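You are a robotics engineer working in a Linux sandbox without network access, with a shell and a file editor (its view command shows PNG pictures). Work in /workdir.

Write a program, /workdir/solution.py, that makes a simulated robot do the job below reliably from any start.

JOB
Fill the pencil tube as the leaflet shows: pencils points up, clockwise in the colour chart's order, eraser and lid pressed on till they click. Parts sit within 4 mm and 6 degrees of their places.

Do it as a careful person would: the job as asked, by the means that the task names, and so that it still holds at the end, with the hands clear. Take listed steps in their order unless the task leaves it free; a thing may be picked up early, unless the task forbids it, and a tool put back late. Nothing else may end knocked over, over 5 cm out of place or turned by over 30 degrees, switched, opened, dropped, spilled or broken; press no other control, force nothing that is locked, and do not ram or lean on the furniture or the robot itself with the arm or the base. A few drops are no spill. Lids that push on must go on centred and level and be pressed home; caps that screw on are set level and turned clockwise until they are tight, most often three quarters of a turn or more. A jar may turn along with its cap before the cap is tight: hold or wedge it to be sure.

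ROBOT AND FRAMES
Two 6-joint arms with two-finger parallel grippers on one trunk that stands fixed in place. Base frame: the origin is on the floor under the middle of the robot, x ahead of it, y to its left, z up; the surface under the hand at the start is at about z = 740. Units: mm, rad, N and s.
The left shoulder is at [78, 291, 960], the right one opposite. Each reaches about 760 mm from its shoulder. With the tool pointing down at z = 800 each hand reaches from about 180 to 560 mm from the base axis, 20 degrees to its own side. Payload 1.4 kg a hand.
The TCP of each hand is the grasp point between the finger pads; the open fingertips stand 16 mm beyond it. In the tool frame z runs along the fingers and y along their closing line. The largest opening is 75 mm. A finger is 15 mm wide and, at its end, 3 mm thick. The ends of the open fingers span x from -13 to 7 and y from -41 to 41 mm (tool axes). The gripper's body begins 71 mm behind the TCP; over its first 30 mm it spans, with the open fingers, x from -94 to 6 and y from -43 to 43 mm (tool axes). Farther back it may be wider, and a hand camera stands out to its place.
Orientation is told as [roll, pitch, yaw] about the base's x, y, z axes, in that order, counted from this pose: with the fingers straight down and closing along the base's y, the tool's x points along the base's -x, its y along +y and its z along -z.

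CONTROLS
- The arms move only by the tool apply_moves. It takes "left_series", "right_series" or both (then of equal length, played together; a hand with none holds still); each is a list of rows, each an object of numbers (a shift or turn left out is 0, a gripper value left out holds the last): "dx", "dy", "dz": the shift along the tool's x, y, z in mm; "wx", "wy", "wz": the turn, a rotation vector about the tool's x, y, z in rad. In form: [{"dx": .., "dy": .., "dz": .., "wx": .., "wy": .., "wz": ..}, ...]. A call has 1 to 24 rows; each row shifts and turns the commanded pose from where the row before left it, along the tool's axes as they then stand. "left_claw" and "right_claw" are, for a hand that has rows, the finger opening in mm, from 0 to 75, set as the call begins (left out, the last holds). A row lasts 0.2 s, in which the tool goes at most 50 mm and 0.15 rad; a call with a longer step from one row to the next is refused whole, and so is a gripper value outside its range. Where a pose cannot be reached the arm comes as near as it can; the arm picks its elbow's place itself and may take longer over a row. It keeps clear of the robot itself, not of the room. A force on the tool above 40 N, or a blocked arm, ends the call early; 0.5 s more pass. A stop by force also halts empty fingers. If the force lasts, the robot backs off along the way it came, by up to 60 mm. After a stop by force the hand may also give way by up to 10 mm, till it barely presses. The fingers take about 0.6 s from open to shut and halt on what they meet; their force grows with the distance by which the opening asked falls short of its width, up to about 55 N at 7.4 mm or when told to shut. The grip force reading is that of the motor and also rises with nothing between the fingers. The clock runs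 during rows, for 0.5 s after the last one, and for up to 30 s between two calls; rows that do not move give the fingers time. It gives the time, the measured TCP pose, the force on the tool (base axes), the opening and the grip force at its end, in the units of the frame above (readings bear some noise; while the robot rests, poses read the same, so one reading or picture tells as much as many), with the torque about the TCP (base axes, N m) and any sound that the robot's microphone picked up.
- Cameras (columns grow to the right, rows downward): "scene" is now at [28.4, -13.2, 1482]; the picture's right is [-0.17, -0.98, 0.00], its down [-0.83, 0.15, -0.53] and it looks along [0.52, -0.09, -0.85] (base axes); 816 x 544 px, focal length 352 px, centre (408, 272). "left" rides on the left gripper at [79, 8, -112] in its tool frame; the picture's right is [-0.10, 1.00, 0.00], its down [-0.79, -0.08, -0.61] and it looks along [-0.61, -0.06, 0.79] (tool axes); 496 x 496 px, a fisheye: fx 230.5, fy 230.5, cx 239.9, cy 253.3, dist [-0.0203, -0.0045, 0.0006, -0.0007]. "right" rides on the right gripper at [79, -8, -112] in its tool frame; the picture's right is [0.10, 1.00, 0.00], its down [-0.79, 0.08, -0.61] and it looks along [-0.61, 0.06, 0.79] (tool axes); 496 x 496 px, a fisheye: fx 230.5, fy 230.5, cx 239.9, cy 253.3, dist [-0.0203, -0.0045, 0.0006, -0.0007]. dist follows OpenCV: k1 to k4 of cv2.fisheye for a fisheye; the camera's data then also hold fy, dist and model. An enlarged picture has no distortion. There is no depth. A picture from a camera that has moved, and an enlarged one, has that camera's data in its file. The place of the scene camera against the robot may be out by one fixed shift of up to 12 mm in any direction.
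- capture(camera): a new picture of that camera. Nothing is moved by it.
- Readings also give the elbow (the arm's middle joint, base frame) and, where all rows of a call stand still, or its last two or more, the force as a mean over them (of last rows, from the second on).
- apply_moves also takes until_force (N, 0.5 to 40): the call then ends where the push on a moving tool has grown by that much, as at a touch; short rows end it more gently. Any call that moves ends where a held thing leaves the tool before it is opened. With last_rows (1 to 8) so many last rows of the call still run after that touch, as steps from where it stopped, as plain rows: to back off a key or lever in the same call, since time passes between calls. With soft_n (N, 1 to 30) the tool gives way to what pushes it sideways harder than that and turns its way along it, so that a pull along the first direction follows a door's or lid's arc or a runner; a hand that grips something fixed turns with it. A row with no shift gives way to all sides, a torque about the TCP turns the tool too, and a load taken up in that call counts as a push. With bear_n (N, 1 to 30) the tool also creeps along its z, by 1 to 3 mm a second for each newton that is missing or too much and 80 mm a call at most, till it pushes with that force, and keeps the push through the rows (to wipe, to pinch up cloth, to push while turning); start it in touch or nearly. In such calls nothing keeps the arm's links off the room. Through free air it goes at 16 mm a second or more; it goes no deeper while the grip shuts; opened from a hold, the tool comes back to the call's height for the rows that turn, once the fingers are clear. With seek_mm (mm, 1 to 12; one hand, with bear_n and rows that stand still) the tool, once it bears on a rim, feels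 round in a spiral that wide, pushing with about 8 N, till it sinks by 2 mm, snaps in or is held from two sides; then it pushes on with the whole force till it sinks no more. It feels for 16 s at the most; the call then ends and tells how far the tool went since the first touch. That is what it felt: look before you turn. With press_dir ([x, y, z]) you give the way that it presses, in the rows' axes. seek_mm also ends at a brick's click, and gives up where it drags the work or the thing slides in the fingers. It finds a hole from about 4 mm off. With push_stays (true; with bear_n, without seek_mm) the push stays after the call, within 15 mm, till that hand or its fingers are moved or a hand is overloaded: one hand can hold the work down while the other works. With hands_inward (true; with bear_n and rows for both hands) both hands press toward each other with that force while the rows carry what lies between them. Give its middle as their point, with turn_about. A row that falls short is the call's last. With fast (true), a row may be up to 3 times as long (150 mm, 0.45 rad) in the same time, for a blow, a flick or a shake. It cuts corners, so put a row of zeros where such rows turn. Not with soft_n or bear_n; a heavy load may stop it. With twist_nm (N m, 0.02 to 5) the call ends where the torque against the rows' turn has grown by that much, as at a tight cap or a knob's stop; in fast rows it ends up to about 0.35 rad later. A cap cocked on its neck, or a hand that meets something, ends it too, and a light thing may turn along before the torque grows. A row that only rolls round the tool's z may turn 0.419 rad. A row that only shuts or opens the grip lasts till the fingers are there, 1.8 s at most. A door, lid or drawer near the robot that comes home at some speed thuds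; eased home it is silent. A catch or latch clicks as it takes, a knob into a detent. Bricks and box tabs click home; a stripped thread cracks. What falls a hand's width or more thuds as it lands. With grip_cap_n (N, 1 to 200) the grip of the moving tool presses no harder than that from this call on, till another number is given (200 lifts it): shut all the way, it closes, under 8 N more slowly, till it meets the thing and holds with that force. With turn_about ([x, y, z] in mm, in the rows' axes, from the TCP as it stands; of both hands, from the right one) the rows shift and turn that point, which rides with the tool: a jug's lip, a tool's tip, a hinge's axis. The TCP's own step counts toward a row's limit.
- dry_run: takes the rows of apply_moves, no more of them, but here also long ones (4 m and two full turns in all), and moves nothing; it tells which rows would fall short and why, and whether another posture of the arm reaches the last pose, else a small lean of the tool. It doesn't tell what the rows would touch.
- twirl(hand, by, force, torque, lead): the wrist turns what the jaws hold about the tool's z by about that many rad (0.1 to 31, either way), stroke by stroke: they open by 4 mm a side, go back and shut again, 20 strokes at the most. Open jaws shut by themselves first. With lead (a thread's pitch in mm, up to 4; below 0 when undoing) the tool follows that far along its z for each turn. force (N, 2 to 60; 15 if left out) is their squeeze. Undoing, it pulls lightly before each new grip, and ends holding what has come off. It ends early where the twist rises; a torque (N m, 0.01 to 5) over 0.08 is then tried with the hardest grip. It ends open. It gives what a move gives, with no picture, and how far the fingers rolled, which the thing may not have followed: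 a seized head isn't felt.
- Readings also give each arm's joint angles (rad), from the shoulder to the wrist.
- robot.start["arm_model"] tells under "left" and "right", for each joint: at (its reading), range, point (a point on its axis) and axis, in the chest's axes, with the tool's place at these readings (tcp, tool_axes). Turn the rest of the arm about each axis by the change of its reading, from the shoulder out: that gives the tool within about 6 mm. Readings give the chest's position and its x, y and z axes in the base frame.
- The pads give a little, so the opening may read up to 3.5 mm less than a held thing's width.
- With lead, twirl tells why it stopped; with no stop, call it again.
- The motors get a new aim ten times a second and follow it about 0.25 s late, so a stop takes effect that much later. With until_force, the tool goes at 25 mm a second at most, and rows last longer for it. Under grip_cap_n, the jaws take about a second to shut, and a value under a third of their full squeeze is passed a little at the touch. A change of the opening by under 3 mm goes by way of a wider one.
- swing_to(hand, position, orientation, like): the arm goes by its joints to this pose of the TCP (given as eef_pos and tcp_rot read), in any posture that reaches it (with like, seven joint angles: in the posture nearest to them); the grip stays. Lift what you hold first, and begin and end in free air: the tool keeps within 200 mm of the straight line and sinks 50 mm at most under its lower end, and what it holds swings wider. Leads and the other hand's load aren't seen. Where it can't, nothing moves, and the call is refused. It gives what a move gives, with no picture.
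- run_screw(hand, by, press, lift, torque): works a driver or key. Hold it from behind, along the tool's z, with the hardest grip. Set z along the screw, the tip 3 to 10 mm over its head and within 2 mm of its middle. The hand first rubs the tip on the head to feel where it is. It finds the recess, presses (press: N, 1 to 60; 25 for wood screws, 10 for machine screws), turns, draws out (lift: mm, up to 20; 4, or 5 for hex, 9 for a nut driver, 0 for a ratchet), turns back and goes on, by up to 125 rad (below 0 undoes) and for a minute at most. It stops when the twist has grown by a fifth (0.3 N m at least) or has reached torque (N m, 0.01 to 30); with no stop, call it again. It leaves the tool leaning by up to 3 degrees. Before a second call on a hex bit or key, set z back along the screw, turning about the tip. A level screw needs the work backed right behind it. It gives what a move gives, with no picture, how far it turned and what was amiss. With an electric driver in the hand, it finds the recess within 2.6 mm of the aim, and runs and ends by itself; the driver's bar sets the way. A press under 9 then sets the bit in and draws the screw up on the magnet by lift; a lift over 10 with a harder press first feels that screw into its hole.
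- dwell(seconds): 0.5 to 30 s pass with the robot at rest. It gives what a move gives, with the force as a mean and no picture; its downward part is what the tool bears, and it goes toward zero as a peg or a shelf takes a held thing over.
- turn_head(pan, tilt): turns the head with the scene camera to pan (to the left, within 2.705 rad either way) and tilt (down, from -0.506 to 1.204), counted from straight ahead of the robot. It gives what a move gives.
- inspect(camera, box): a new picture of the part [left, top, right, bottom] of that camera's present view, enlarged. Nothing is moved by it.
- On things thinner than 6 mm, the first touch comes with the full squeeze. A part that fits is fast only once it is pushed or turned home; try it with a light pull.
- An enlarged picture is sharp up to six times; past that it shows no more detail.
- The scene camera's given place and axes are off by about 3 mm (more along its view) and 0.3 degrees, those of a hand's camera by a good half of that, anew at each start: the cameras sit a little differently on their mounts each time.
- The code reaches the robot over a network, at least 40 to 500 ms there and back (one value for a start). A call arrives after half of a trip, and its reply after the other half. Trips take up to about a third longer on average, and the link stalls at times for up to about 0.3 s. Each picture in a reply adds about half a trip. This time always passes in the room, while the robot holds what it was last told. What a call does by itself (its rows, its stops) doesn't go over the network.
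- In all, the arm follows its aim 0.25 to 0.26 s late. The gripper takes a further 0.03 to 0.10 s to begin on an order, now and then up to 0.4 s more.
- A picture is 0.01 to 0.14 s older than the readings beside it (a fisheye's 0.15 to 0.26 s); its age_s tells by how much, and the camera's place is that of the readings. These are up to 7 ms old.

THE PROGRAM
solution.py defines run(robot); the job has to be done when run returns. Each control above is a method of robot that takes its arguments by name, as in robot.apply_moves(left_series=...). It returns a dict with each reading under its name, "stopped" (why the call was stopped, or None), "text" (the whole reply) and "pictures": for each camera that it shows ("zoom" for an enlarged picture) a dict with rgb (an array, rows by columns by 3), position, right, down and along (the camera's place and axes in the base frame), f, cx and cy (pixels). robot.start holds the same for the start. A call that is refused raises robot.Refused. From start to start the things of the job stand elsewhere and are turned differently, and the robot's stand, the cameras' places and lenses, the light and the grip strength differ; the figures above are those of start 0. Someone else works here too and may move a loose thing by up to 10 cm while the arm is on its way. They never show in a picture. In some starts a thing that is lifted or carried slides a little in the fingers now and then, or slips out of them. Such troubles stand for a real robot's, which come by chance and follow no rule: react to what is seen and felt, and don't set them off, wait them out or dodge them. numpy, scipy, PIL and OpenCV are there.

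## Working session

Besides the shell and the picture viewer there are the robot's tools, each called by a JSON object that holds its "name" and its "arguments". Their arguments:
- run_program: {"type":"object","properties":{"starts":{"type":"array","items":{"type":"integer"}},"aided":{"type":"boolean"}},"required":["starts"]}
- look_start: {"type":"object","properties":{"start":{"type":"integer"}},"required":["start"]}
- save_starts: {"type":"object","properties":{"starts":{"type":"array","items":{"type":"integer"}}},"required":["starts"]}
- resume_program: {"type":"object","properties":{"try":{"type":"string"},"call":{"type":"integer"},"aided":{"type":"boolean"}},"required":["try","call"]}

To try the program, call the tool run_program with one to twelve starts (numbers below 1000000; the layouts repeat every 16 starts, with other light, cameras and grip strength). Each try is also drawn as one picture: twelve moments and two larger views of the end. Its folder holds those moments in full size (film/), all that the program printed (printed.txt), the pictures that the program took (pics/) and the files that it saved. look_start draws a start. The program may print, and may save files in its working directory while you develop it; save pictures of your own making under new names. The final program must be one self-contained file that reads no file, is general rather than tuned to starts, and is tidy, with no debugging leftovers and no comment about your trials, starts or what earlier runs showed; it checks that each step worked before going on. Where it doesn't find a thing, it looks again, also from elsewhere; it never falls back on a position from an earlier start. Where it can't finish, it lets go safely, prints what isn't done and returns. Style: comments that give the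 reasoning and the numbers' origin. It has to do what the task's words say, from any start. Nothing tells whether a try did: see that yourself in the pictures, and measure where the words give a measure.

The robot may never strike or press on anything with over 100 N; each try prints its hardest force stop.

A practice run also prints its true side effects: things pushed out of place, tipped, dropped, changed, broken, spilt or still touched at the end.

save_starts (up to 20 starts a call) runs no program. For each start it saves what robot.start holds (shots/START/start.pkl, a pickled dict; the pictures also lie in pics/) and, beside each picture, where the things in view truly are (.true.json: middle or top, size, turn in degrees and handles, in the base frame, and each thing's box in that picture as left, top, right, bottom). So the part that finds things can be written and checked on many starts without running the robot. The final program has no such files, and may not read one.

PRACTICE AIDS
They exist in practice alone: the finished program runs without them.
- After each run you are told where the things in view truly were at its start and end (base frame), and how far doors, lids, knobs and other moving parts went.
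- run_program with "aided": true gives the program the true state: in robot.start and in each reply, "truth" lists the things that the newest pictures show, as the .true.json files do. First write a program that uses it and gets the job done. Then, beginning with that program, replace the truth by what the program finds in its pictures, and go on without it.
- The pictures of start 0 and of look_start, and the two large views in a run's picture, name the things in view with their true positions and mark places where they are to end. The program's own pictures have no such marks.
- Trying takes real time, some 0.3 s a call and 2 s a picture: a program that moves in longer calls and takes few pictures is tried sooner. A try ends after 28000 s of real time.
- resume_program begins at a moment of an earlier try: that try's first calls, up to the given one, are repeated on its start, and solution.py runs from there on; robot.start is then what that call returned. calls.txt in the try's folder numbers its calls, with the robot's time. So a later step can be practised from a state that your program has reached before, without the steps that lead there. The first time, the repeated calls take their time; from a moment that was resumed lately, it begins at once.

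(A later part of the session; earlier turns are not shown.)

```bash
cd /workdir/dev; cat parts/0_head.py parts/1_arm.py
```

```text
"""Fill the pencil tube as the leaflet shows.

Order of work: tube into the holder, insert into the tube, eraser onto the insert's pin,
ten pencils points up and clockwise in the chart's order, lid on.

The fits leave about a millimetre of play, while the arms' readings are off by several
millimetres and degrees. So one Kalman filter (World) holds the errors of the cameras and
arms together with the poses of all parts, and every picture corrects it by fitting the
parts' known outlines to the picture's edges. The arms (Arm) are steered joint by joint
against their friction. Job holds the steps and their checks.

Units: mm, rad, N, s. Poses are 4 x 4 matrices; a twist is a shift and a rotation vector.
"""
import itertools
from collections import namedtuple
from contextlib import suppress
from functools import cached_property, partial

import cv2
import numpy as np
from scipy.ndimage import binary_erosion, gaussian_filter1d
from scipy.optimize import linear_sum_assignment
from scipy.spatial import ConvexHull
from scipy.spatial.transform import Rotation

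X, Y, Z = np.eye(3)
ZERO = np.zeros(3)
TABLE = 740.0  # height of the table top, from the task; it defines the estimate's heights


class Setback(Exception):
    """A step did not work; the step is tried again from its beginning."""


# ------------------------------------------------------------------ rigid motions

def unit(v):
    return v / (np.linalg.norm(v, axis=-1, keepdims=True) + 1e-12)


def frame(shift=ZERO, turn=ZERO):
    """The pose with this position and this rotation vector."""
    pose = np.eye(4)
    pose[:3, :3] = cv2.Rodrigues(np.asarray(turn, float))[0]
    pose[:3, 3] = shift
    return pose


def from_axes(origin, x, y, z):
    return np.vstack([np.column_stack([x, y, z, origin]), [0, 0, 0, 1]])


def from_twist(twist):
    return frame(twist[:3], twist[3:])


def twist_of(pose):
    return np.concatenate([pose[:3, 3], cv2.Rodrigues(pose[:3, :3])[0].ravel()])


def inverse(pose):
    back = np.eye(4)
    back[:3, :3] = pose[:3, :3].T
    back[:3, 3] = -pose[:3, 3] @ pose[:3, :3]
    return back


def carry(pose, points):
    """Points given in a pose's axes, told in the axes that the pose is given in."""
    return points @ pose[:3, :3].T + pose[:3, 3]


def shifted(pose, shift):
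    moved = pose.copy()
    moved[:3, 3] += shift
    return moved


def adjoint(pose):
    """Maps a small twist in a pose's own axes to the same motion in the outer axes."""
    matrix = np.zeros((6, 6))
    matrix[:3, :3] = matrix[3:, 3:] = pose[:3, :3]
    matrix[:3, 3:] = np.cross(pose[:3, 3], pose[:3, :3].T).T
    return matrix


def along(origin, axis, across=Z):
    """A pose whose z runs along axis and whose y lies as near to across as it can."""
    x = unit(np.cross(across, axis))
    return from_axes(origin, x, np.cross(axis, x), axis)


def hand_pose(position, heading, tilt):
    """The tool with a level closing line, leaning by tilt from straight down toward heading."""
    return frame(position, Z * heading) @ frame(turn=Y * (np.pi - tilt))


def stands(pose):
    return pose[2, 2] > 0.7


def bearing(v):
    return np.arctan2(v[1], v[0])


def wrap(angle):
    return (angle + np.pi) % (2 * np.pi) - np.pi


def circle(radius, height, count):
    angles = 2 * np.pi * np.arange(count) / count
    return np.column_stack([radius * np.cos(angles), radius * np.sin(angles), np.full(count, height)])


# ------------------------------------------------------------------ the arms

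# Joint axes, the links after them and the ranges, as robot.start["arm_model"] tells them.
# The last link ends at the TCP. Angles count as for the right arm; the left is its mirror.
AXES = np.array([Z, Y, Y, Y, X, Z])
LINKS = np.array([[20, 0, 0], [0, 0, 264], [-60, 0, 245], [0, 0, 74], [0, 0, 0], [44, 0, 166.3]])
LOWER = np.array([-2.583, -1.536, 0.3, -1.536, -1.536, -2.059])
UPPER = np.array([3.019, 2.059, 3.054, 1.536, 1.536, 2.059])

# A joint moves only once its aim is this far ahead (rad, measured in small steps).
FRICTION = np.array([0.006, 0.022, 0.016, 0.018, 0.010, 0.009])
# Torque per radian of aim beyond that (N m, measured by pressing on the table).
STIFFNESS = np.array([70.0, 65.0, 75.0, 13.0, 11.0, 10.0])
# The soft wrist joints trail the others by about 0.09 s, which is this part of a row.
WRIST_LEAD = np.array([0, 0, 0, 0.45, 0.45, 0.45])


class Hull:
    """A convex piece of the robot: its faces for lines of sight, its skin for clearances."""

    def __init__(self, corners):
        corners = np.array(corners, float)
        faces = np.unique(ConvexHull(corners).equations.round(4), axis=0)
        self.faces = np.resize(faces, (12, 4))  # repeated to one length, so that hulls stack
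        halves = [(a + b) / 2 for a, b in itertools.combinations(corners, 2)]
        self.skin = np.unique(np.vstack([corners, halves]), axis=0)


def block(*ranges):
    return Hull(list(itertools.product(*ranges)))


# Pieces by the link that carries them (6 is the tool), from the task's figures and pictures.
PIECES = [(1, block((-33, 33), (-35, 35), (-30, 290))),
          (2, block((-88, 28), (-34, 34), (-28, 70))),
          (2, block((-86, -34), (-27, 27), (70, 272))),
          (3, block((-70, 30), (-32, 32), (0, 102))),
          (6, block((-74, -14), (-30, 30), (-166, -95))),
          (6, block((-94, 6), (-46, 46), (-101, -70))),
          (6, block((-22, 75), (-12, 12), (-134, -120))),
          (6, block((70, 102), (-21, 21), (-137, -106)))]
# A finger is a wedge: (x, thickness, z) of its corners, with the pad's face at y = 0.
FINGER = [(6.5, 3, 16), (-7.5, 3, 16), (10, 25, -69), (-89, 12, -69)]
FINGERS = {side: Hull([(x, side * y, z) for x, thick, z in FINGER for y in (0, thick)])
           for side in (1, -1)}
HAND = np.vstack([hull.skin for link, hull in PIECES if link == 6])
# The robot keeps its hands out of these blocks (found with dry_run): beam, chest and shoulders.
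TRUNK = [block((-200, 160), (-440, 440), (0, 850)), block((-200, 125), (-385, 385), (850, 1040))]


def chain(q):
    """Poses of the six links and of the tool, seen from the shoulder."""
    poses, pose, link = [], np.eye(4), ZERO
    for axis, angle, next_link in zip(AXES, q, LINKS):
        pose = pose @ frame(link, axis * angle)
        poses.append(pose)
        link = next_link
    return poses + [pose @ frame(link)]


def joints_for(pose):
    """Joint angles (elbow up) for a tool pose seen from the shoulder; None if too far."""
    wrist = carry(pose, -LINKS[5])
    swivel = bearing(wrist)
    rest = frame(turn=-Z * swivel) @ pose
    sway, pitch = -np.arcsin(np.clip(rest[1, 2], -1, 1)), np.arctan2(rest[0, 2], rest[2, 2])
    roll = bearing((frame(turn=-X * sway) @ frame(turn=-Y * pitch) @ rest)[:, 0])
    out = np.hypot(*wrist[:2]) - LINKS[0, 0] - LINKS[3, 2] * np.sin(pitch)
    up = wrist[2] - LINKS[3, 2] * np.cos(pitch)
    upper, fore = LINKS[1, 2], np.linalg.norm(LINKS[2])
    cosine = (out ** 2 + up ** 2 - upper ** 2 - fore ** 2) / (2 * upper * fore)
    if abs(cosine) > 1:
        return None
    bend = np.arccos(cosine)
    shoulder = np.arctan2(out, up) - np.arctan2(fore * np.sin(bend), upper + fore * cosine)
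    elbow = bend + np.arctan2(-LINKS[2, 0], LINKS[2, 2])
    return np.array([swivel, shoulder, elbow, wrap(pitch - shoulder - elbow), sway, roll])


def room_left(q):
    """How far the joint that is nearest to an end of its range can still turn."""
    return -1.0 if q is None else min((q - LOWER).min(), (UPPER - q).min())


class Arm:
    """What is read from one arm and what it was told."""

    def __init__(self, side, reply):
        self.side = side
        self.outward = 1 if side == "left" else -1
        self.shoulder = frame([60, 300 * self.outward, 960])
        self.read(reply)
        self.aim = self.q.copy()
        self.last_way = np.zeros(6)  # the way each joint last moved
        self.opening = self.width
        self.holds, self.parked = None, False
        self.unlearn()

    def read(self, reply):
        roll, pitch, yaw = reply[self.side + "_tcp_rot"]
        pose = (frame(reply[self.side + "_eef_pos"], Z * yaw) @ frame(turn=Y * pitch)
                @ frame(turn=X * roll) @ frame(turn=Y * np.pi))
        self.q = joints_for(inverse(self.shoulder) @ pose)
        self.posture = list(reply[self.side + "_joint angles"])
        self.width = reply[self.side + "_width"]
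        self.force = np.array(reply[self.side + "_force"])

    def trunk_gap(self, q):
        """How far the hand is from the trunk, or the wrist from the first axis, at these readings."""
        links = chain(q)
        hand = carry(self.shoulder @ links[-1], HAND)
        gaps = [(hand @ hull.faces[:, :3].T + hull.faces[:, 3]).max(1).min() for hull in TRUNK]
        return min(*gaps, (inverse(links[0]) @ links[4])[0, 3] - 20)  # over that axis the arm would flip

    def rows_through(self, aims):
        """Rows of apply_moves that take the commanded pose through these joint angles."""
        poses = [chain(q)[-1] for q in [self.aim] + list(aims)]
        return [dict(zip(("dx", "dy", "dz", "wx", "wy", "wz"), twist_of(inverse(a) @ b).tolist()))
                for a, b in zip(poses, poses[1:])]

    def ahead(self, step):
        """How far the aim has to lead each joint for it to move the way of step."""
        return np.where(step > 0, self.slack[1], -self.slack[-1])

    def unlearn(self):
        """Friction changes with the posture: far from where it was learnt, the mean is as good."""
        self.slack = {1: FRICTION.copy(), -1: FRICTION.copy()}

    def learn(self, step):
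        """After a free move, the aim's lead on each moved joint is its friction there."""
        for way, slack in self.slack.items():
            moved = step * way > 0
            lead = np.clip(way * (self.aim - self.q), 0.1 * FRICTION, 2.2 * FRICTION)
            slack[moved] += 0.7 * (lead - slack)[moved]


def between(a, b, stride, swing=0.125):
    """Even steps in the joints from a to b, in which the tool goes stride and turns swing at most."""
    count = 1
    while True:
        path = np.linspace(a, b, count + 1)
        poses = [chain(q)[-1] for q in path]
        steps = np.array([twist_of(inverse(p) @ r) for p, r in zip(poses, poses[1:])])
        excess = max(np.linalg.norm(steps[:, :3], axis=1).max() / stride,
                     np.linalg.norm(steps[:, 3:], axis=1).max() / swing)
        if excess <= 1:
            return list(path[1:])
        count = int(np.ceil(count * excess))
```

```bash
cd /workdir/dev; cat parts/6_find.py; cat pulltest.py; cat wrapper.py; cat build.sh; cat ed.py
```

```text
# ------------------------------------------------------------------ finding parts

RACK = 761.4  # height of a pencil's axis in the tray's racks

# A place where a part may be: the poses to try there, how far off they may be (told in the
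# axes of place, which is a pose as well), and the camera that saw it.
Guess = namedtuple("Guess", "score place poses deviations camera")


def lying(middle, axis, length):
    """The pose of a part that lies with its middle at a point; its x is upright."""
    return along(middle - axis * length / 2, axis, np.cross(Z, axis))


def best_shift(world, picture, name, pose, shifts, fresh):
    """The best of some shifts of a part from a pose, as its score and the shifted pose."""
    shape, back = SHAPES[name], inverse(world.pose(picture.camera))
    colour, spots = shape.paints[0]
    spots = carry(pose, spots) + shifts[:, None]
    likely = picture.like(colour, carry(back, spots)).mean(1) > 0.15
    shifts = shifts[likely & (fresh(spots).mean(1) > 0.4) if fresh else likely]
    if not len(shifts):
        return 0, pose
    eye = inverse(back @ pose)[:3, 3]
    outline = shape.outline(eye)
    keep = ~shape.hides(outline.points, eye, -0.5) & ~outline.spins.any(1)
    template = Template(picture, back @ pose, Outline(*(a[keep] for a in outline)), shape.paints)
    scores = template.scores(np.hstack([shifts @ pose[:3, :3], 0 * shifts]), 2 if fresh else 1)
    return scores.max(), shifted(pose, shifts[scores.argmax()])


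def round_guesses(world, picture, name, fresh):
    """The best-scoring place of a round part in each cell of the table that a picture shows."""
    back, hidden = inverse(world.pose(picture.camera)), world.blinds(picture.camera)
    shape, cell = SHAPES[name], 80
    rests, lean = [np.eye(4)], 0.003
    if fresh and name != "holder":
        ways = circle(1, 0, int(shape.height / 3) + 8)  # from one to the next, its ends move 8 mm at most
        rests += [lying(Z * shape.radius, way, shape.height) for way in ways]
        lean = 0.07  # rad: a fallen part may lie with one end on a tray's rim
    # The holder stands on the table, which fixes all heights; the rest may be 6 mm up, in a tray.
    lift = 0 if name == "holder" else 3
    deviations = spread((6, 6, max(lift, 0.3)), (lean, lean, 0.1))
    turns = np.radians((0, 12, 24)) if shape.marks else [0]  # the holes repeat every 36 degrees
    for middle in table_grid(cell) + Z * lift:
        if not picture.shows(carry(back, middle), -40):
            continue
        pixel = np.linalg.norm(carry(back, middle)) / picture.focal
        step = max((4 if fresh else 2.5) * pixel, 2.0)
        steps = np.arange(-cell / 2, cell / 2 + step, step)
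        shifts = np.array(list(itertools.product(steps, steps, [0])))
        trials = [best_shift(world, picture, name, shifted(rest, middle), shifts, fresh) for rest in rests]
        scores, poses = zip(*sorted(trials, key=lambda trial: -trial[0])[:5])
        place = carry(poses[0], Z * shape.height / 2)
        if scores[0] and not hidden(place[None], name)[0]:
            poses = [pose @ frame(turn=Z * turn) for pose in poses for turn in turns]
            yield Guess(scores[0], frame(place), poses, deviations, picture.camera)


def pencil_guesses(world, picture, name, fresh):
    """Where a picture shows a bar of a pencil's colour and length, in the racks or anywhere."""
    back = inverse(world.pose(picture.camera))

    def like(points):
        return picture.like(name, carry(back, points))

    def bar(points, way):
        aside = 9 * np.cross(Z, way)
        return like(points) - np.maximum(like(points + aside), like(points - aside))

    spots = table_grid(3) + Z * (10 if fresh else RACK - TABLE)
    spots = spots[picture.shows(carry(back, spots))]
    spots = spots[(like(spots) > 0.15) & (fresh(spots) if fresh else True)]
    # Only thin things count: the colour must fade on two opposite sides.
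    thin = np.max([bar(spots, way) for way in circle(1, 0, 8)[:4]], axis=0)
    spots = spots[np.argsort(-thin)[:300]]
    ways = circle(1, 0, 180)[:90]
    runs = np.linspace(-74, 74, 12)[:, None] * ways[:, None]
    scores = bar(spots[:, None, None] + runs, ways[:, None]).mean(-1)
    paint = np.pad(np.ones(79), 6, constant_values=-1) / 79  # 157 mm of colour and none beyond
    deviations = (spread((9, 7, 8), (0.04, 0.08, 0.02)) if fresh  # it may lean on something
                  else spread((0.5, 4, 5), (0.03, 0.004, 0.02)))
    for k in np.argsort(-scores.max(1))[:40]:
        way = ways[scores[k].argmax()]
        line = spots[k] + np.arange(-168, 169, 2)[:, None] * way
        matches = np.convolve(bar(line, way) * picture.shows(carry(back, line)), paint, "same")
        middle = line[matches.argmax()]
        poses = [lying(middle, axis, 157) for axis in (way, -way)]
        yield Guess(matches.max(), lying(middle, way, 0), poses, deviations, picture.camera)


def pointed(picture, pose):
    """How far the stretch where a pencil's cone should be stands out from both its sides.

    That is 1.5 or more at a point, and 0.5 or less beyond a blunt end.
    """
    cone = carry(pose, np.array(on_axis(*range(159, 174))))
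    aside = 4.5 * unit(np.cross(pose[:3, 2], cone))
    pixels = picture.project(np.array([cone, cone + aside, cone - aside]))
    here, *sides = colour_features(picture.sample(pixels) / picture.wood)
    return np.linalg.norm(sides - here, axis=-1).min(0).mean()


class Finder:
    """Searches the whole table for parts whose place is not known."""

    def __init__(self, rig):
        self.rig, self.world = rig, rig.world
        self.first_view, self.last_places = None, {}

    def begin(self):
        """Find all parts as they are laid out, and keep the view for telling changes later."""
        self.first_view = self.rig.enlarged("scene", None)
        self.find(list(SHAPES), self.survey())

    def changes(self):
        """A test for points at which the head sees something else than it did at first."""
        view, back = self.rig.enlarged("scene", None), inverse(self.world.pose("scene"))
        gaps = np.linalg.norm(view.features - self.first_view.features, axis=-1)
        changed = cv2.dilate(cv2.blur(gaps, (2, 2)), np.ones((5, 5))) > 0.6
        return lambda points: changed.T[tuple(view.cells(carry(back, points)))]

    def survey(self):
        """The reachable table from the scene camera, in overlapping enlarged tiles."""
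        view = self.rig.views["scene"]
        spots = np.vstack([table_grid(20) + Z * z for z in (0, 120)])
        spots = carry(inverse(self.world.pose("scene")), spots)
        pixels = view.project(spots[view.shows(spots)])
        tile, low = view.size / 2.5, pixels.min(0)
        high = np.maximum(pixels.max(0) - tile, low)
        counts = np.ceil((high - low) / (tile - 90)).astype(int) + 1  # 90 pixels hold a pencil
        for corner in itertools.product(*map(np.linspace, low, high, counts)):
            yield self.rig.enlarged("scene", [*corner, *(corner + tile)])

    def find(self, names, pictures, fresh=None):
        """Look for parts in pictures, and try the likeliest places until the outline fits at one.

        They are taken to be as laid out, unless fresh tells the points where they may have fallen.
        """
        guesses = {name: [] for name in names}
        for name in names:
            self.world.forget(name)
        for picture in pictures:
            for name in names:
                guessing = pencil_guesses if name in PENCILS else round_guesses
                guesses[name] += guessing(self.world, picture, name, fresh)
        return all([any(self.confirm(name, guess) for guess in self.likeliest(name, guesses[name]))
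                    for name in names])

    def likeliest(self, name, guesses):
        """The four best guesses that lie apart. A lost part is likelier near where it was."""
        def merit(guess):
            place = guess.place[:3, 3]
            return guess.score - min(np.hypot(*(place - self.last_places.get(name, place))[:2]), 200) / 1000
        chosen = []
        for guess in sorted(guesses, key=merit, reverse=True):
            if all(np.linalg.norm((guess.place - other.place)[:3, 3]) > 16 for other in chosen):
                chosen.append(guess)
        return chosen[:4]

    def confirm(self, name, guess):
        """Keep the one of a guess's poses that fits an enlarged picture best, if it fits well."""
        world, options = self.world, []
        skin = np.vstack([carry(pose, SHAPES[name].skin) for pose in guess.poses])
        picture = self.rig.picture(guess.camera, skin, 20)
        for pose in guess.poses:
            world.attach(name, None, pose, guess.deviations, guess.place)
            fit = world.fit(picture, name)
            if fit:
                point = pointed(picture, fit.start @ from_twist(fit.twist)) if name in PENCILS else 0
                options.append((fit.quality + 0.6 * fit.paint + 0.3 * point, pose, fit))
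        world.forget(name)
        if options:
            _, pose, fit = max(options, key=lambda option: option[0])
            if fit.quality > SURE_FIT:
                world.attach(name, None, pose, guess.deviations, guess.place)
                world.accept(fit)
        return world.knows(name)

    def check_ends(self, name, camera):
        """Only from close by does its hole tell the foot of a lying eraser from its top."""
        pose = self.world.pose(name)
        both = [pose, pose @ frame(Z * SHAPES[name].height, X * np.pi)]
        found = self.confirm(name, Guess(1, pose, both, spread(1.5, 0.03), camera))
        if not found or self.world.pose(name)[:3, 2] @ pose[:3, 2] < 0:
            raise Setback(f"the {name} does not lie as it seemed to")

    def search(self, name):
        """Find a part: from the head, and then with each free hand's camera from three places."""
        rig, tiles = self.rig, list(self.survey())
        if self.find([name], tiles, self.changes()) or self.find([name], tiles):
            return
        for arm in rig.arms.values():
            if arm.holds:
                continue
            for swing in (0.35, -0.15, -0.65):
                # The hand is then 300 mm over the table, and its camera looks ahead and down.
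                rig.travel(arm, np.array([swing * arm.outward, 0.25, 1.45, 1.44, 0, 0]))
                if self.find([name], [rig.enlarged(arm.side, None)], lambda points: points[..., 2] > 0):
                    return rig.park(arm)
            rig.park(arm)
        raise Setback(f"the {name} is nowhere to be seen")

    def lose(self, name):
        """Give up a part's pose, keeping only the place around which to search."""
        self.last_places[name] = carry(self.world.pose(name), Z * SHAPES[name].height / 2)
        self.world.forget(name)

    def locate(self, name):
        """Measure a loose part where it was, or else search for it. True if it has moved."""
        world = self.world
        if world.knows(name):
            for _ in range(2):  # a tray creeps by a millimetre with every part that is gripped in it
                world.loosen(name, spread((2, 2, 0), (0, 0, 0.01)), frame(world.pose(name)[:3, 3]))
                if self.rig.look("scene", [name])[name] is not False:
                    return False
            self.lose(name)
        self.search(name)
        return True
import sys
sys.path.insert(0,'/workdir/dev')
import h
from h import *
def run(robot,pencils=(),drops=True):
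    t0=time.time();spy=install(robot);rng=np.random.default_rng(int(robot.start['left_eef_pos'][0]*10))
    todo={'eraser','insert',('tube','lid','none')[rng.integers(3)]} if drops else set()
    o=Job.persist;Job.persist=lambda s,k:o(s,k) if k in pencils or k not in PENCILS else True
    play=Rig.play
    def p(s,arm,aims,*a,**k):
        if arm.holds in todo and len(aims)>5:
            todo.discard(arm.holds);n=int(rng.integers(1,max(2,len(aims)*.4)));log('DROP',arm.holds,n,len(aims))
            play(s,arm,aims[:n],0);play(s,arm,aims[n:n+3],2,**{arm.side+'_claw':75});log('dropped at',s.tool(arm)[:3,3]);play(s,arm,aims[n+3:n+6],2)
            return 'test drop'
        return play(s,arm,aims,*a,**k)
    Rig.play=p
    Rig.listen=lambda s,r:r
    sink,short=Job.sink,{'eraser','lid'}
    def sk(s,arm,heading):
        n=arm.holds
        if n in short:
            short.discard(n);P=PARTS[n]
            if n=='lid':
                for z in(-3,-8,-12,-15): s.rig.steer(arm,s.over(arm,z,heading),s.on_load(arm,-z),allowance(.6),4,0)
            else: s.rig.steer(arm,s.over(arm,-0.5,heading),s.on_load(arm),allowance(.6),4,0)
            log(spy.n,'SHORT',s.foot(n));s.rig.relax(arm);s.holds_fast(arm);s.gauge(arm,[arm.side,'scene'],.3)
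        return sink(s,arm,heading)
    Job.sink=sk
    hf=Job.holds_fast
    def f(s,arm):
        L=Job.lower;n=arm.holds;b=PARTS[n].base;z=s.world.pose(b)[2,3]
        def lo(s,arm,pose): log(spy.n,'PULLED',n,'rise %.1f gap %.1f'%(s.world.pose(b)[2,3]-z,s.world.relative(n,b)[2,3]-PARTS[n].seat));L(s,arm,pose)
        Job.lower=lo
        try: r=hf(s,arm)
        finally: Job.lower=L
        log(spy.n,'VERDICT',n,r,s.foot(n));return r
    Job.holds_fast=f
    pl,once=Job.plans,[1]
    def plans(s,name):
        P=list(pl(s,name))
        if name=='eraser' and not stands(s.world.pose(name)) and once:
            once.pop();Q=[x for x in P if x.grip.args[3] and x.taking>HOPELESS];log('SKEWED',len(Q));P=Q or P
        return P
    Job.plans=plans
    try: sol.run(spy)
    except Exception: log(traceback.format_exc(limit=-3));print('CRASH')
    log('wall',time.time()-t0,h.SPY.wall,'cpu',time.process_time())
import sys
sys.path.insert(0,'/workdir/dev')
import h
from h import *
def run(robot):
    t0=time.time()
    try: sol.run(install(robot))
    except Exception: log(traceback.format_exc(limit=-3));print('CRASH')
    log('wall',time.time()-t0,h.SPY.wall,'cpu',time.process_time())
#!/bin/bash
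cd /workdir/dev; cat parts/*.py > sol.py
class F:
    def __init__(s,f): s.f='/workdir/dev/'+f; s.s=open(s.f).read()
    def sub(s,a,b,n=1):
        assert s.s.count(a)==n or (n==0 and a in s.s),(s.s.count(a),a); s.s=s.s.replace(a,b); open(s.f,'w').write(s.s)
    def cut(s,a,b,new):
        i=s.s.index(a);j=s.s.index(b,i) if b else len(s.s);s.s=s.s[:i]+new+s.s[j:]; open(s.f,'w').write(s.s)
HEAD,ARM,SHP,PIC,WLD,RIG,FND,JOB=[F('parts/'+n+'.py') for n in '0_head 1_arm 2_shapes 3_picture 4_world 5_rig 6_find 7_job'.split()]
```

```bash
cd /workdir/dev; cat h.py; cat parts/4_world.py
```

```text
"""dev harness"""
import sys,os,time,pickle,json,traceback,zlib
sys.path.insert(0,'/workdir/dev')
import sol
from sol import *
from t1 import draw
NAMES={'round stone holder':'holder','short card tube':'tube','ten-hole insert':'insert','round cap eraser':'eraser','tall clear lid':'lid',**{c+' drawing pencil':c for c in PENCILS}}
np.set_printoptions(precision=1,suppress=True,linewidth=220)
LIGHT=False
class Spy:
    def __init__(s,robot,n=0): s.r=robot;s.n=n;s.start=robot.start;s.Refused=robot.Refused;s.truth={};s.wall={}
    def __getattr__(s,k):
        if k.startswith('__'): raise AttributeError(k)
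        def call(**a):
            t=time.time();r=getattr(s.r,k)(**a);s.wall[k]=s.wall.get(k,0)+np.array([time.time()-t,1]);s.n+=1;s.last=r
            for p in r.get('pictures',{}).values(): s.data=p
            if r.get('heard'): log(f'{s.n} HEARD',r['heard'],k)
            if r.get('stopped'): log(f'{s.n} STOPPED',r['stopped'])
            for t in r.get('truth') or []: s.truth[NAMES.get(t['name'],t['name'])]={**t,'n':s.n}
            return r
        return call
def log(*a): print(*a,file=LOG)
def install(robot,n=0):
    global LOG,SPY
    LOG=open('log.txt','w',buffering=1);os.makedirs('L',exist_ok=True);SPY=spy=Spy(robot,n)
    def wrap_(cls,name,f):
        o=getattr(cls,name);setattr(cls,name,lambda s,*a,**k:f(o,s,*a,**k))
    Q={}
    def fit(o,s,pic,name):
        f=o(s,pic,name);Q[name]=f;Q['pic']=pic;return f
    wrap_(World,'fit',fit)
    def enl(o,s,cam,box):
        p=o(s,cam,box);Q['w']=LIGHT or pickle.dumps(s.world);return p
    wrap_(Rig,'enlarged',enl)
    def save(s,cam,names):
        if LIGHT: return
        d=dict(spy.data);d['rgb']=cv2.imencode('.jpg',d['rgb'][:,:,::-1],[1,97])[1]
        open(f'L/{spy.n:04d}.pkl','wb').write(zlib.compress(pickle.dumps((cam,names,d,s.views[cam].wood,Q['w'],pickle.dumps(s.world))),1))
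    def look(o,s,cam,names,*a,**k):
        t=time.process_time();r=o(s,cam,names,*a,**k);save(s,cam,names);w=s.world
        x=' '.join(f"{n}:"+(f"q{Q[n].quality:.2f}/{Q[n].count} d{np.linalg.norm(Q[n].twist[:3]):.1f}" if Q.get(n) else 'hid') for n in names[:4])
        n=names[0];b=PARTS[n].base if n!='holder' else None;e=''
        if w.knows(n) and w.parent[n] is not None and w.knows(b):
            T=w.relative(n,b);e=f'| {T[:3,3]} lean {(T[:2,2]*1e3).astype(int)} sd {np.sqrt(np.diag(w.doubt(n,b)[0])[:3])}'
        t=spy.truth.get(n)
        if t and w.knows(n) and t.get('n')==spy.n: e+=f' T{(np.array(t["centre"])-carry(w.pose(n),Z*SHAPES[n].height/2)).round().astype(int)}'
        log(f'{spy.n} LOOK {cam} f{spy.data["f"]:.0f} {x} {e}');return r
    wrap_(Rig,'look',look)
    def conf(o,s,name,g):
        r=o(s,name,g);cam=g.camera;poses=g.poses;save(s.rig,cam,[name]);log(f'{spy.n} CONFIRM {name} {r} g{g.score:.2f}',s.world.pose(name)[:3,3] if r else poses[0][:3,3]);return r
    wrap_(Finder,'confirm',conf)
    def extra():
        r=spy.last;return (f" STOP {r['stopped']}" if r.get('stopped') else '')+''.join(f' [{k}: {v}]' for k,v in r.items() if not k.startswith(('left_','right_','chest','head','left joints','right joints')) and k not in('heard','stopped','text','time','pictures','truth'))
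    def steer(o,s,arm,goal,point,allowed,stride,push=None):
        m=s.miss(arm,goal,point);f=lambda v,d=1:' '.join(f'{x:.{d}f}' for x in v)
        Q['push']=push
        try: o(s,arm,goal,point,allowed,stride,push)
        finally:
            Q['push']=None
            m2=s.miss(arm,goal,point)
            log(f'{spy.n}  s{arm.side[0]} {allowed[0]} {f(m[:3])} > {f(m2[:3])} r {f(m2[3:]*1e3,0)}',*([f"F {f(arm.force,0)} push {push:.0f} z {(s.world.relative(arm.holds,PARTS[arm.holds].base) if arm.holds else s.tool(arm))[2,3]:.1f}"] if push is not None else []),extra())
    wrap_(Rig,'steer',steer)
    def travel(o,s,arm,goal,**k):
        try: return o(s,arm,goal,**k)
        finally: log(f'{spy.n} TRAVEL {arm.side} t={spy.last.get("time")} to {s.tool(arm)[:3,3]} room {room_left(goal):.2f} w{arm.width:.1f}',extra())
    wrap_(Rig,'travel',travel)
    def claw(o,s,arm,*a,**k):
        o(s,arm,*a,**k);log(f'{spy.n} CLAW {arm.side} {a} w{arm.width} grip {spy.last[arm.side+"_gripper_force"]} F{arm.force}',extra())
    wrap_(Rig,'claw',claw)
    for nm in('fit','take','approach','insert','sink','release','hand_over','recover','set_down'):
        def f(o,s,*a,nm=nm,**k):
            ck(s);log(f'{spy.n} == {nm}',*[x for x in a if isinstance(x,(str,float,int))]);return o(s,*a,**k)
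        if hasattr(Job,nm): wrap_(Job,nm,f)
    JL=open('joints.jsonl','w',buffering=1)
    def play(o,s,arm,aims,*a,**k):
        q0,a0,n0=arm.q.copy(),arm.aim.copy(),spy.n;r=o(s,arm,aims,*a,**k);f=sys._getframe(3).f_code.co_name
        print(json.dumps(dict(n=spy.n,side=arm.side,by=f,holds=arm.holds,ok=r,rows=len(aims),push=None if Q.get('push') is None else float(Q['push']),**{k:np.round(v,5).tolist() for k,v in dict(q0=q0,a0=a0,q1=arm.q,a1=arm.aim,F=arm.force,up=arm.slack[1],dn=arm.slack[-1]).items()})),file=JL);return r
    wrap_(Rig,'play',play)
    sol.print=lambda *a:(log(spy.n,'PRINT',*a),print(spy.n,*a))
    return spy
def ck(job):
    if LIGHT: return
    r=job.rig.robot;job.rig.robot=None
    V={k:(v.rgb,dict(v.__dict__)) for k,v in job.rig.views.items()}
    for v in job.rig.views.values(): v.rgb=None
    open(f'L/ck{SPY.n:04d}.pkl','wb').write(zlib.compress(pickle.dumps(job),1));job.rig.robot=r
    for k,v in job.rig.views.items(): v.rgb=V[k][0]
def restore(robot,run,n):
    spy=install(robot,n);job=pickle.loads(zlib.decompress(open(f'/workdir/runs/{run}/L/ck{n:04d}.pkl','rb').read()));job.rig.robot=spy;return job

# ------------------------------------------------------------------ the estimate

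def spread(shift, turn):
    """Standard deviations of a twist, each half given as one number or as three."""
    return np.concatenate([np.broadcast_to(shift, 3), np.broadcast_to(turn, 3)]).astype(float)


# What is left of an arm's error beyond its base and joint offsets, and over how much
# joint travel (rad) that rest changes; fitted to hand pictures of parts at known places.
PLAY, PLAY_TRAVEL = spread(1.5, 0.005), 0.6
# No single picture is trusted beyond this, for the errors of the shapes and of the edges.
FIT_FLOOR = spread(0.12, 0.002)
# Neighbouring edge points err alike, so a whole outline counts as so many free points at most.
FREE_POINTS = 32

TRAY_RIM = 10.0  # the trays are not tracked, so everything keeps above their rims
TRUNK_MARGIN = 15.0  # an aim leads the hand by up to 7 mm, and steering strays as far again

Fit = namedtuple("Fit", "name camera quality paint count twist covariance prior gain start")


class World:
    """Kalman filter over a tree of frames: arms, tools, cameras and parts.

    Each frame is its parent's pose times a nominal offset times a small unknown twist.
    A tool's nominal offset comes from the joint readings plus unknown joint offsets.
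    """

    def __init__(self, arms, pictures):
        self.arms = arms
        names = ["scene", *SHAPES] + [side + piece for side in arms
                                      for piece in ("", " base", " joints", " tool")]
        self.slot = {name: slice(6 * k, 6 * k + 6) for k, name in enumerate(names)}
        self.state = np.zeros(6 * len(names))
        self.covariance = np.zeros((len(self.state),) * 2)
        self.parent, self.offset = {}, {}
        # Camera errors are the task's figures; the arms' were fitted to hand pictures.
        self.attach("scene", None, pictures["scene"].pose, spread(6, 0.006))
        for side, arm in arms.items():
            self.attach(side + " base", None, arm.shoulder, spread(4, 0.018))
            self.attach(side + " joints", None, np.eye(4), spread(0.022, 0.022))
            self.attach(side + " tool", side + " base", np.eye(4), PLAY)
            # A held part shows a hand camera's sideways error. Its other shifts hardly show, and
            # left as free they would soak up the arm's sag, so that the fingers miss their aim.
            self.attach(side, side + " tool", pictures[side].pose, spread((1.7, 0.7, 0.7), 0.003))
            self.offset[side] = inverse(arm.shoulder @ chain(arm.q)[-1]) @ pictures[side].pose

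    @property
    def parts(self):
        return [name for name in SHAPES if self.knows(name)]

    def knows(self, name):
        return name is None or (name in self.parent and self.knows(self.parent[name]))

    def pose(self, name):
        if name is None:
            return np.eye(4)
        if name.endswith(" tool"):
            return self.links(self.arms[name[:-5]])[-1]
        return self.pose(self.parent[name]) @ self.offset[name] @ from_twist(self.state[self.slot[name]])

    def relative(self, name, other):
        return inverse(self.pose(other)) @ self.pose(name)

    def links(self, arm, q=None):
        """True poses of an arm's links and tool at its present or at other joint readings."""
        base = self.pose(arm.side + " base")
        angles = (arm.q if q is None else q) + self.state[self.slot[arm.side + " joints"]]
        poses = [base @ link for link in chain(angles)]
        poses[-1] = poses[-1] @ from_twist(self.state[self.slot[arm.side + " tool"]])
        return poses

    def joints(self, arm, pose):
        """The joint readings at which the tool truly has this pose, or None."""
        play = from_twist(self.state[self.slot[arm.side + " tool"]])
        q = joints_for(inverse(self.pose(arm.side + " base")) @ pose @ inverse(play))
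        return None if q is None else q - self.state[self.slot[arm.side + " joints"]]

    def joint_motions(self, arm, about=ZERO):
        """The twist about a point that each joint gives the tool, as columns."""
        links = np.array(self.links(arm)[:6])
        axes = np.einsum("kij,kj->ki", links[:, :3, :3], AXES)
        return np.hstack([np.cross(axes, about - links[:, :3, 3]), axes]).T

    def sensitivity(self, name):
        """How a frame moves, as a twist about the base's origin, with each unknown."""
        if name is None:
            return np.zeros((6, len(self.state)))
        matrix = self.sensitivity(self.parent[name])
        matrix[:, self.slot[name]] = adjoint(self.pose(name))
        if name.endswith(" tool"):
            matrix[:, self.slot[name[:-5] + " joints"]] = self.joint_motions(self.arms[name[:-5]])
        return matrix

    def doubt(self, name, other):
        """Covariance of a frame's pose against another's, in its own axes, and its sensitivity."""
        matrix = adjoint(inverse(self.pose(name))) @ (self.sensitivity(name) - self.sensitivity(other))
        return matrix @ self.covariance @ matrix.T, matrix

    def attach(self, name, parent, pose, deviations, about=None):
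        """Start a frame afresh at a pose, riding on parent."""
        slot = self.slot[name]
        self.parent[name], self.offset[name] = parent, inverse(self.pose(parent)) @ pose
        self.state[slot] = self.covariance[slot] = self.covariance[:, slot] = 0
        self.loosen(name, deviations, about)

    def loosen(self, name, deviations, about=None):
        """Allow for an unseen motion, told in the frame's own axes or in those of about."""
        root = np.diag(deviations)
        if about is not None:
            root = adjoint(inverse(self.pose(name)) @ about) @ root
        self.covariance[self.slot[name], self.slot[name]] += root @ root.T

    def forget(self, name):
        self.parent.pop(name, None)

    def travelled(self, arm, step):
        """An arm has moved: what was known of its play fades."""
        kept, slot = np.exp(-np.linalg.norm(step) / PLAY_TRAVEL), self.slot[arm.side + " tool"]
        self.state[slot] *= kept
        self.covariance[slot] *= kept
        self.covariance[:, slot] *= kept
        self.loosen(arm.side + " tool", PLAY * np.sqrt(1 - kept ** 2))
        # The first joint has 0.003 rad of backlash each way, which its reading does not show.
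        self.loosen(arm.side + " joints", np.eye(6)[0] * min(abs(step[0]), 0.002))

    # -- what is in the way

    def pieces(self, arm, q=None, opening=None):
        """Poses and hulls of an arm's pieces."""
        links = self.links(arm, q)
        half = (arm.width if opening is None else opening) / 2
        return ([(links[k], hull) for k, hull in PIECES]
                + [(links[-1] @ frame(Y * side * half), hull) for side, hull in FINGERS.items()])

    def obstacles(self, arm, ignore=()):
        """Points on the parts and on the other arm, which an arm has to keep away from."""
        points = [carry(self.pose(name), SHAPES[name].skin) for name in self.parts
                  if name != arm.holds and name not in ignore]
        for other in self.arms.values():
            if other is not arm:
                points += [carry(pose, hull.skin) for pose, hull in self.pieces(other)]
        return np.vstack(points)

    def clearance(self, arm, q, obstacles, opening=None, coarse=True):
        """The least distance of an arm from the obstacles, the table and the trunk.

        Coarse moves also have to keep the load clear, and the fingertips off the table.
        """
        pieces = self.pieces(arm, q, opening)[2:]
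        faces = np.vstack([hull.faces @ inverse(pose) for pose, hull in pieces])
        gaps = (obstacles @ faces[:, :3].T + faces[:, 3]).reshape(len(obstacles), len(pieces), -1).max(-1)
        low = [carry(pose, hull.skin)[:, 2].min() for pose, hull in pieces[:None if coarse else -2]]
        gap = min(gaps.min(), min(low) - TABLE - TRAY_RIM, arm.trunk_gap(q) - TRUNK_MARGIN)
        if arm.holds and coarse:
            shape = SHAPES[arm.holds]
            pose = self.links(arm, q)[-1] @ self.relative(arm.holds, arm.side + " tool")
            gap = min(gap, shape.distance(carry(inverse(pose), obstacles)),
                      carry(pose, shape.skin)[:, 2].min() - TABLE - TRAY_RIM)
        return gap

    def blinds(self, camera):
        """A test for points that the robot or another part hides from a camera."""
        eye, faces = self.pose(camera)[:3, 3], []
        for arm in self.arms.values():
            margin = 1.5 if arm.side == camera else 4  # a hand's own fingers are known best
            faces += [hull.faces @ inverse(pose) - [0, 0, 0, margin] for pose, hull in self.pieces(arm)]
        faces = np.array([f for f in faces if (f @ [*eye, 1]).max() > 0])  # not the camera's own case
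        at_eye = faces @ [*eye, 1]
        parts = {name: inverse(self.pose(name)) for name in self.parts}

        def hidden(points, own):
            at_point = np.einsum("hfk,nk->nhf", faces[..., :3], points) + faces[..., 3]
            crossing = at_point / (at_point - at_eye + 1e-9)
            enters = np.where(at_point > 0, np.where(at_eye > 0, 2, crossing), 0).max(-1)
            leaves = np.where(at_eye > 0, np.where(at_point > 0, -1, crossing), 1).min(-1)
            mask = (enters < leaves).any(-1)
            for name, back in parts.items():
                if name != own:
                    mask |= SHAPES[name].hides(carry(back, points), carry(back, eye), 0.8)
            return mask
        return hidden

    # -- measuring

    def sight(self, picture, name, pose, hidden):
        """A test for the points of a part at a pose (camera's axes) that a picture can show."""
        placed = self.pose(picture.camera) @ pose
        return lambda points: picture.shows(carry(pose, points)) & ~hidden(carry(placed, points), name)

    def visible(self, picture, name, pose, hidden):
        """The outline and the paint of a part at a pose, as far as a picture can show them."""
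        shape, eye, seen = SHAPES[name], inverse(pose)[:3, 3], self.sight(picture, name, pose, hidden)
        outline = shape.outline(eye)
        keep = seen(outline.points) & ~shape.hides(outline.points, eye, -0.5)
        paints = [(colour, spots[seen(spots)]) for colour, spots in shape.paints]
        return Outline(*(a[keep] for a in outline)), paints

    def fit(self, picture, name):
        """Fit a part's outline to a picture without changing the estimate; None if out of sight."""
        start = self.relative(name, picture.camera)
        prior, matrix = self.doubt(name, picture.camera)
        prior += np.diag(FIT_FLOOR ** 2)
        hidden, upright_pencil = self.blinds(picture.camera), name in PENCILS and stands(self.pose(name))
        outline, paints = self.visible(picture, name, start, hidden)
        if len(outline.points) < 10:
            return None
        twist = Template(picture, start, outline, paints).search(prior)
        pose, foot = start @ from_twist(twist), None
        own_load = self.parent[name] == picture.camera + " tool"
        # The foot is mistaken once it is in its hole (93 mm up) or, from the head, among the pencils.
        if upright_pencil and self.pose(name)[2, 3] > TABLE + (95 if own_load else 200):
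            foot = pencil_foot(picture, pose, self.sight(picture, name, pose, hidden))
        if upright_pencil and own_load and not foot:
            return None  # it can only slip in the plane that this camera sees edge on
        foot_slope, foot_offset = foot or (np.zeros(6), 0)
        # The seventh unknown is a swelling of the whole outline, by blur or by a pencil's roll.
        unknown, stiffness = np.append(twist, 0), np.zeros((7, 7))
        stiffness[:6, :6] = np.linalg.inv(prior)
        for reach, foot_weight in ((3.0, 20), (2.0, 0.5)):  # at first the foot overrules all edges
            pose = start @ from_twist(unknown[:6])
            outline, paints = self.visible(picture, name, pose, hidden)
            if len(outline.points) < 10:
                return None
            pixels, normals, shifts, swelling = in_picture(picture, pose, outline)
            per_mm = np.linalg.norm(shifts[:, :3], axis=1).mean()
            loose, tolerance = SHAPES[name].loose_edge, 0.6 + 0.08 * per_mm
            stiffness[6, 6] = 1 / (loose ** 2 + (0.1 / per_mm) ** 2)
            swollen = pixels + normals * (swelling * unknown[6])[:, None]
            offsets, clearness = picture.edges_near(swollen, normals, reach + (0.1 + loose) * per_mm)
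            slopes = np.vstack([np.column_stack([shifts, swelling]), [*foot_slope, 0]])
            wanted = np.append(offsets + slopes[:-1] @ unknown, foot_offset + foot_slope @ twist)
            for widening in (3, 2, 1.4, 1, 1):
                misses = (wanted - slopes @ unknown)[:-1] / (tolerance * widening)
                weights = clearness / (1 + misses ** 2) ** 2
                weights = np.append(weights / (1 + weights.sum() / FREE_POINTS), foot_weight)
                normal = stiffness + slopes.T * weights @ slopes / tolerance ** 2
                unknown = np.linalg.solve(normal, slopes.T * weights @ wanted / tolerance ** 2)
        quality = np.mean(clearness * (abs(wanted - slopes @ unknown)[:-1] < 1.3 * tolerance))
        colour, spots = paints[0]
        paint = picture.like(colour, carry(pose, spots)).mean() if len(spots) else 0.25
        if upright_pencil and len(spots) > 2:  # its neighbours have the same outline
            quality *= np.interp(picture.share(name, carry(pose, spots)), (0.05, 0.2), (0.4, 1))
        elif self.parent[name] is None:  # a loose thing may be mistaken for another
            quality *= np.interp(paint, (0, 0.25), (0.5, 1))
        if foot and unknown @ stiffness @ unknown > 5 ** 2:  # it ends where it cannot
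            quality = 0
        gain = self.covariance @ matrix.T @ stiffness[:6, :6]
        return Fit(name, picture.camera, quality, paint, len(pixels), unknown[:6],
                   np.linalg.inv(normal)[:6, :6], prior, gain, start)

    def accept(self, fit):
        """Take a fit into the estimate. A second step makes up for the curvature of large turns."""
        matrix = self.doubt(fit.name, fit.camera)[1]
        goal = fit.start @ from_twist(matrix @ fit.gain @ fit.twist)
        self.state += fit.gain @ fit.twist
        self.state += fit.gain @ twist_of(inverse(self.relative(fit.name, fit.camera)) @ goal)
        self.covariance -= fit.gain @ (fit.prior - fit.covariance) @ fit.gain.T
        self.covariance = (self.covariance + self.covariance.T) / 2
```

```bash
cd /workdir; ls runs | tail -30; for s in 80 81 82 83 84; do echo == $s; grep -n -i -E "snap|click" runs/028_start$s/log.txt | head -5 | cut -c1-200; done
```

```text
026_start70
026_start71
026_start72
026_start74
026_start75
026_start89
027_start76
027_start77
027_start78
027_start79
028_start121
028_start80
028_start81
028_start82
028_start83
028_start84
028_start85
028_start86
028_start87
028_start88
028_start90
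028_start91
029_start86
029_start91
030_start80
030_start82
030_start84
030_start86
030_start90
030_start91
== 80
== 81
== 82
== 83
== 84grep: runs/028_start80/log.txt: No such file or directory
grep: runs/028_start81/log.txt: No such file or directory
grep: runs/028_start82/log.txt: No such file or directory
grep: runs/028_start83/log.txt: No such file or directory
grep: runs/028_start84/log.txt: No such file or directory
```

```bash
cd /workdir; ls runs/028_start86 | head -20; ls runs/030_start80 | head; find . -name log.txt | head -5; cat solution.py | head -5; diff solution.py dev/sol_028.py && echo same
```

```text
calls.txt
film
film.png
pics
printed.txt
solution.py
L
calls.txt
film
film.png
joints.jsonl
log.txt
pics
printed.txt
solution.py
./mock/3/log.txt
./mock/8/log.txt
./mock/5/log.txt
./mock/9/log.txt
./mock/2/log.txt
"""Fill the pencil tube as the leaflet shows.

Order of work: tube into the holder, insert into the tube, eraser onto the insert's pin,
ten pencils points up and clockwise in the chart's order, lid on.

same
```

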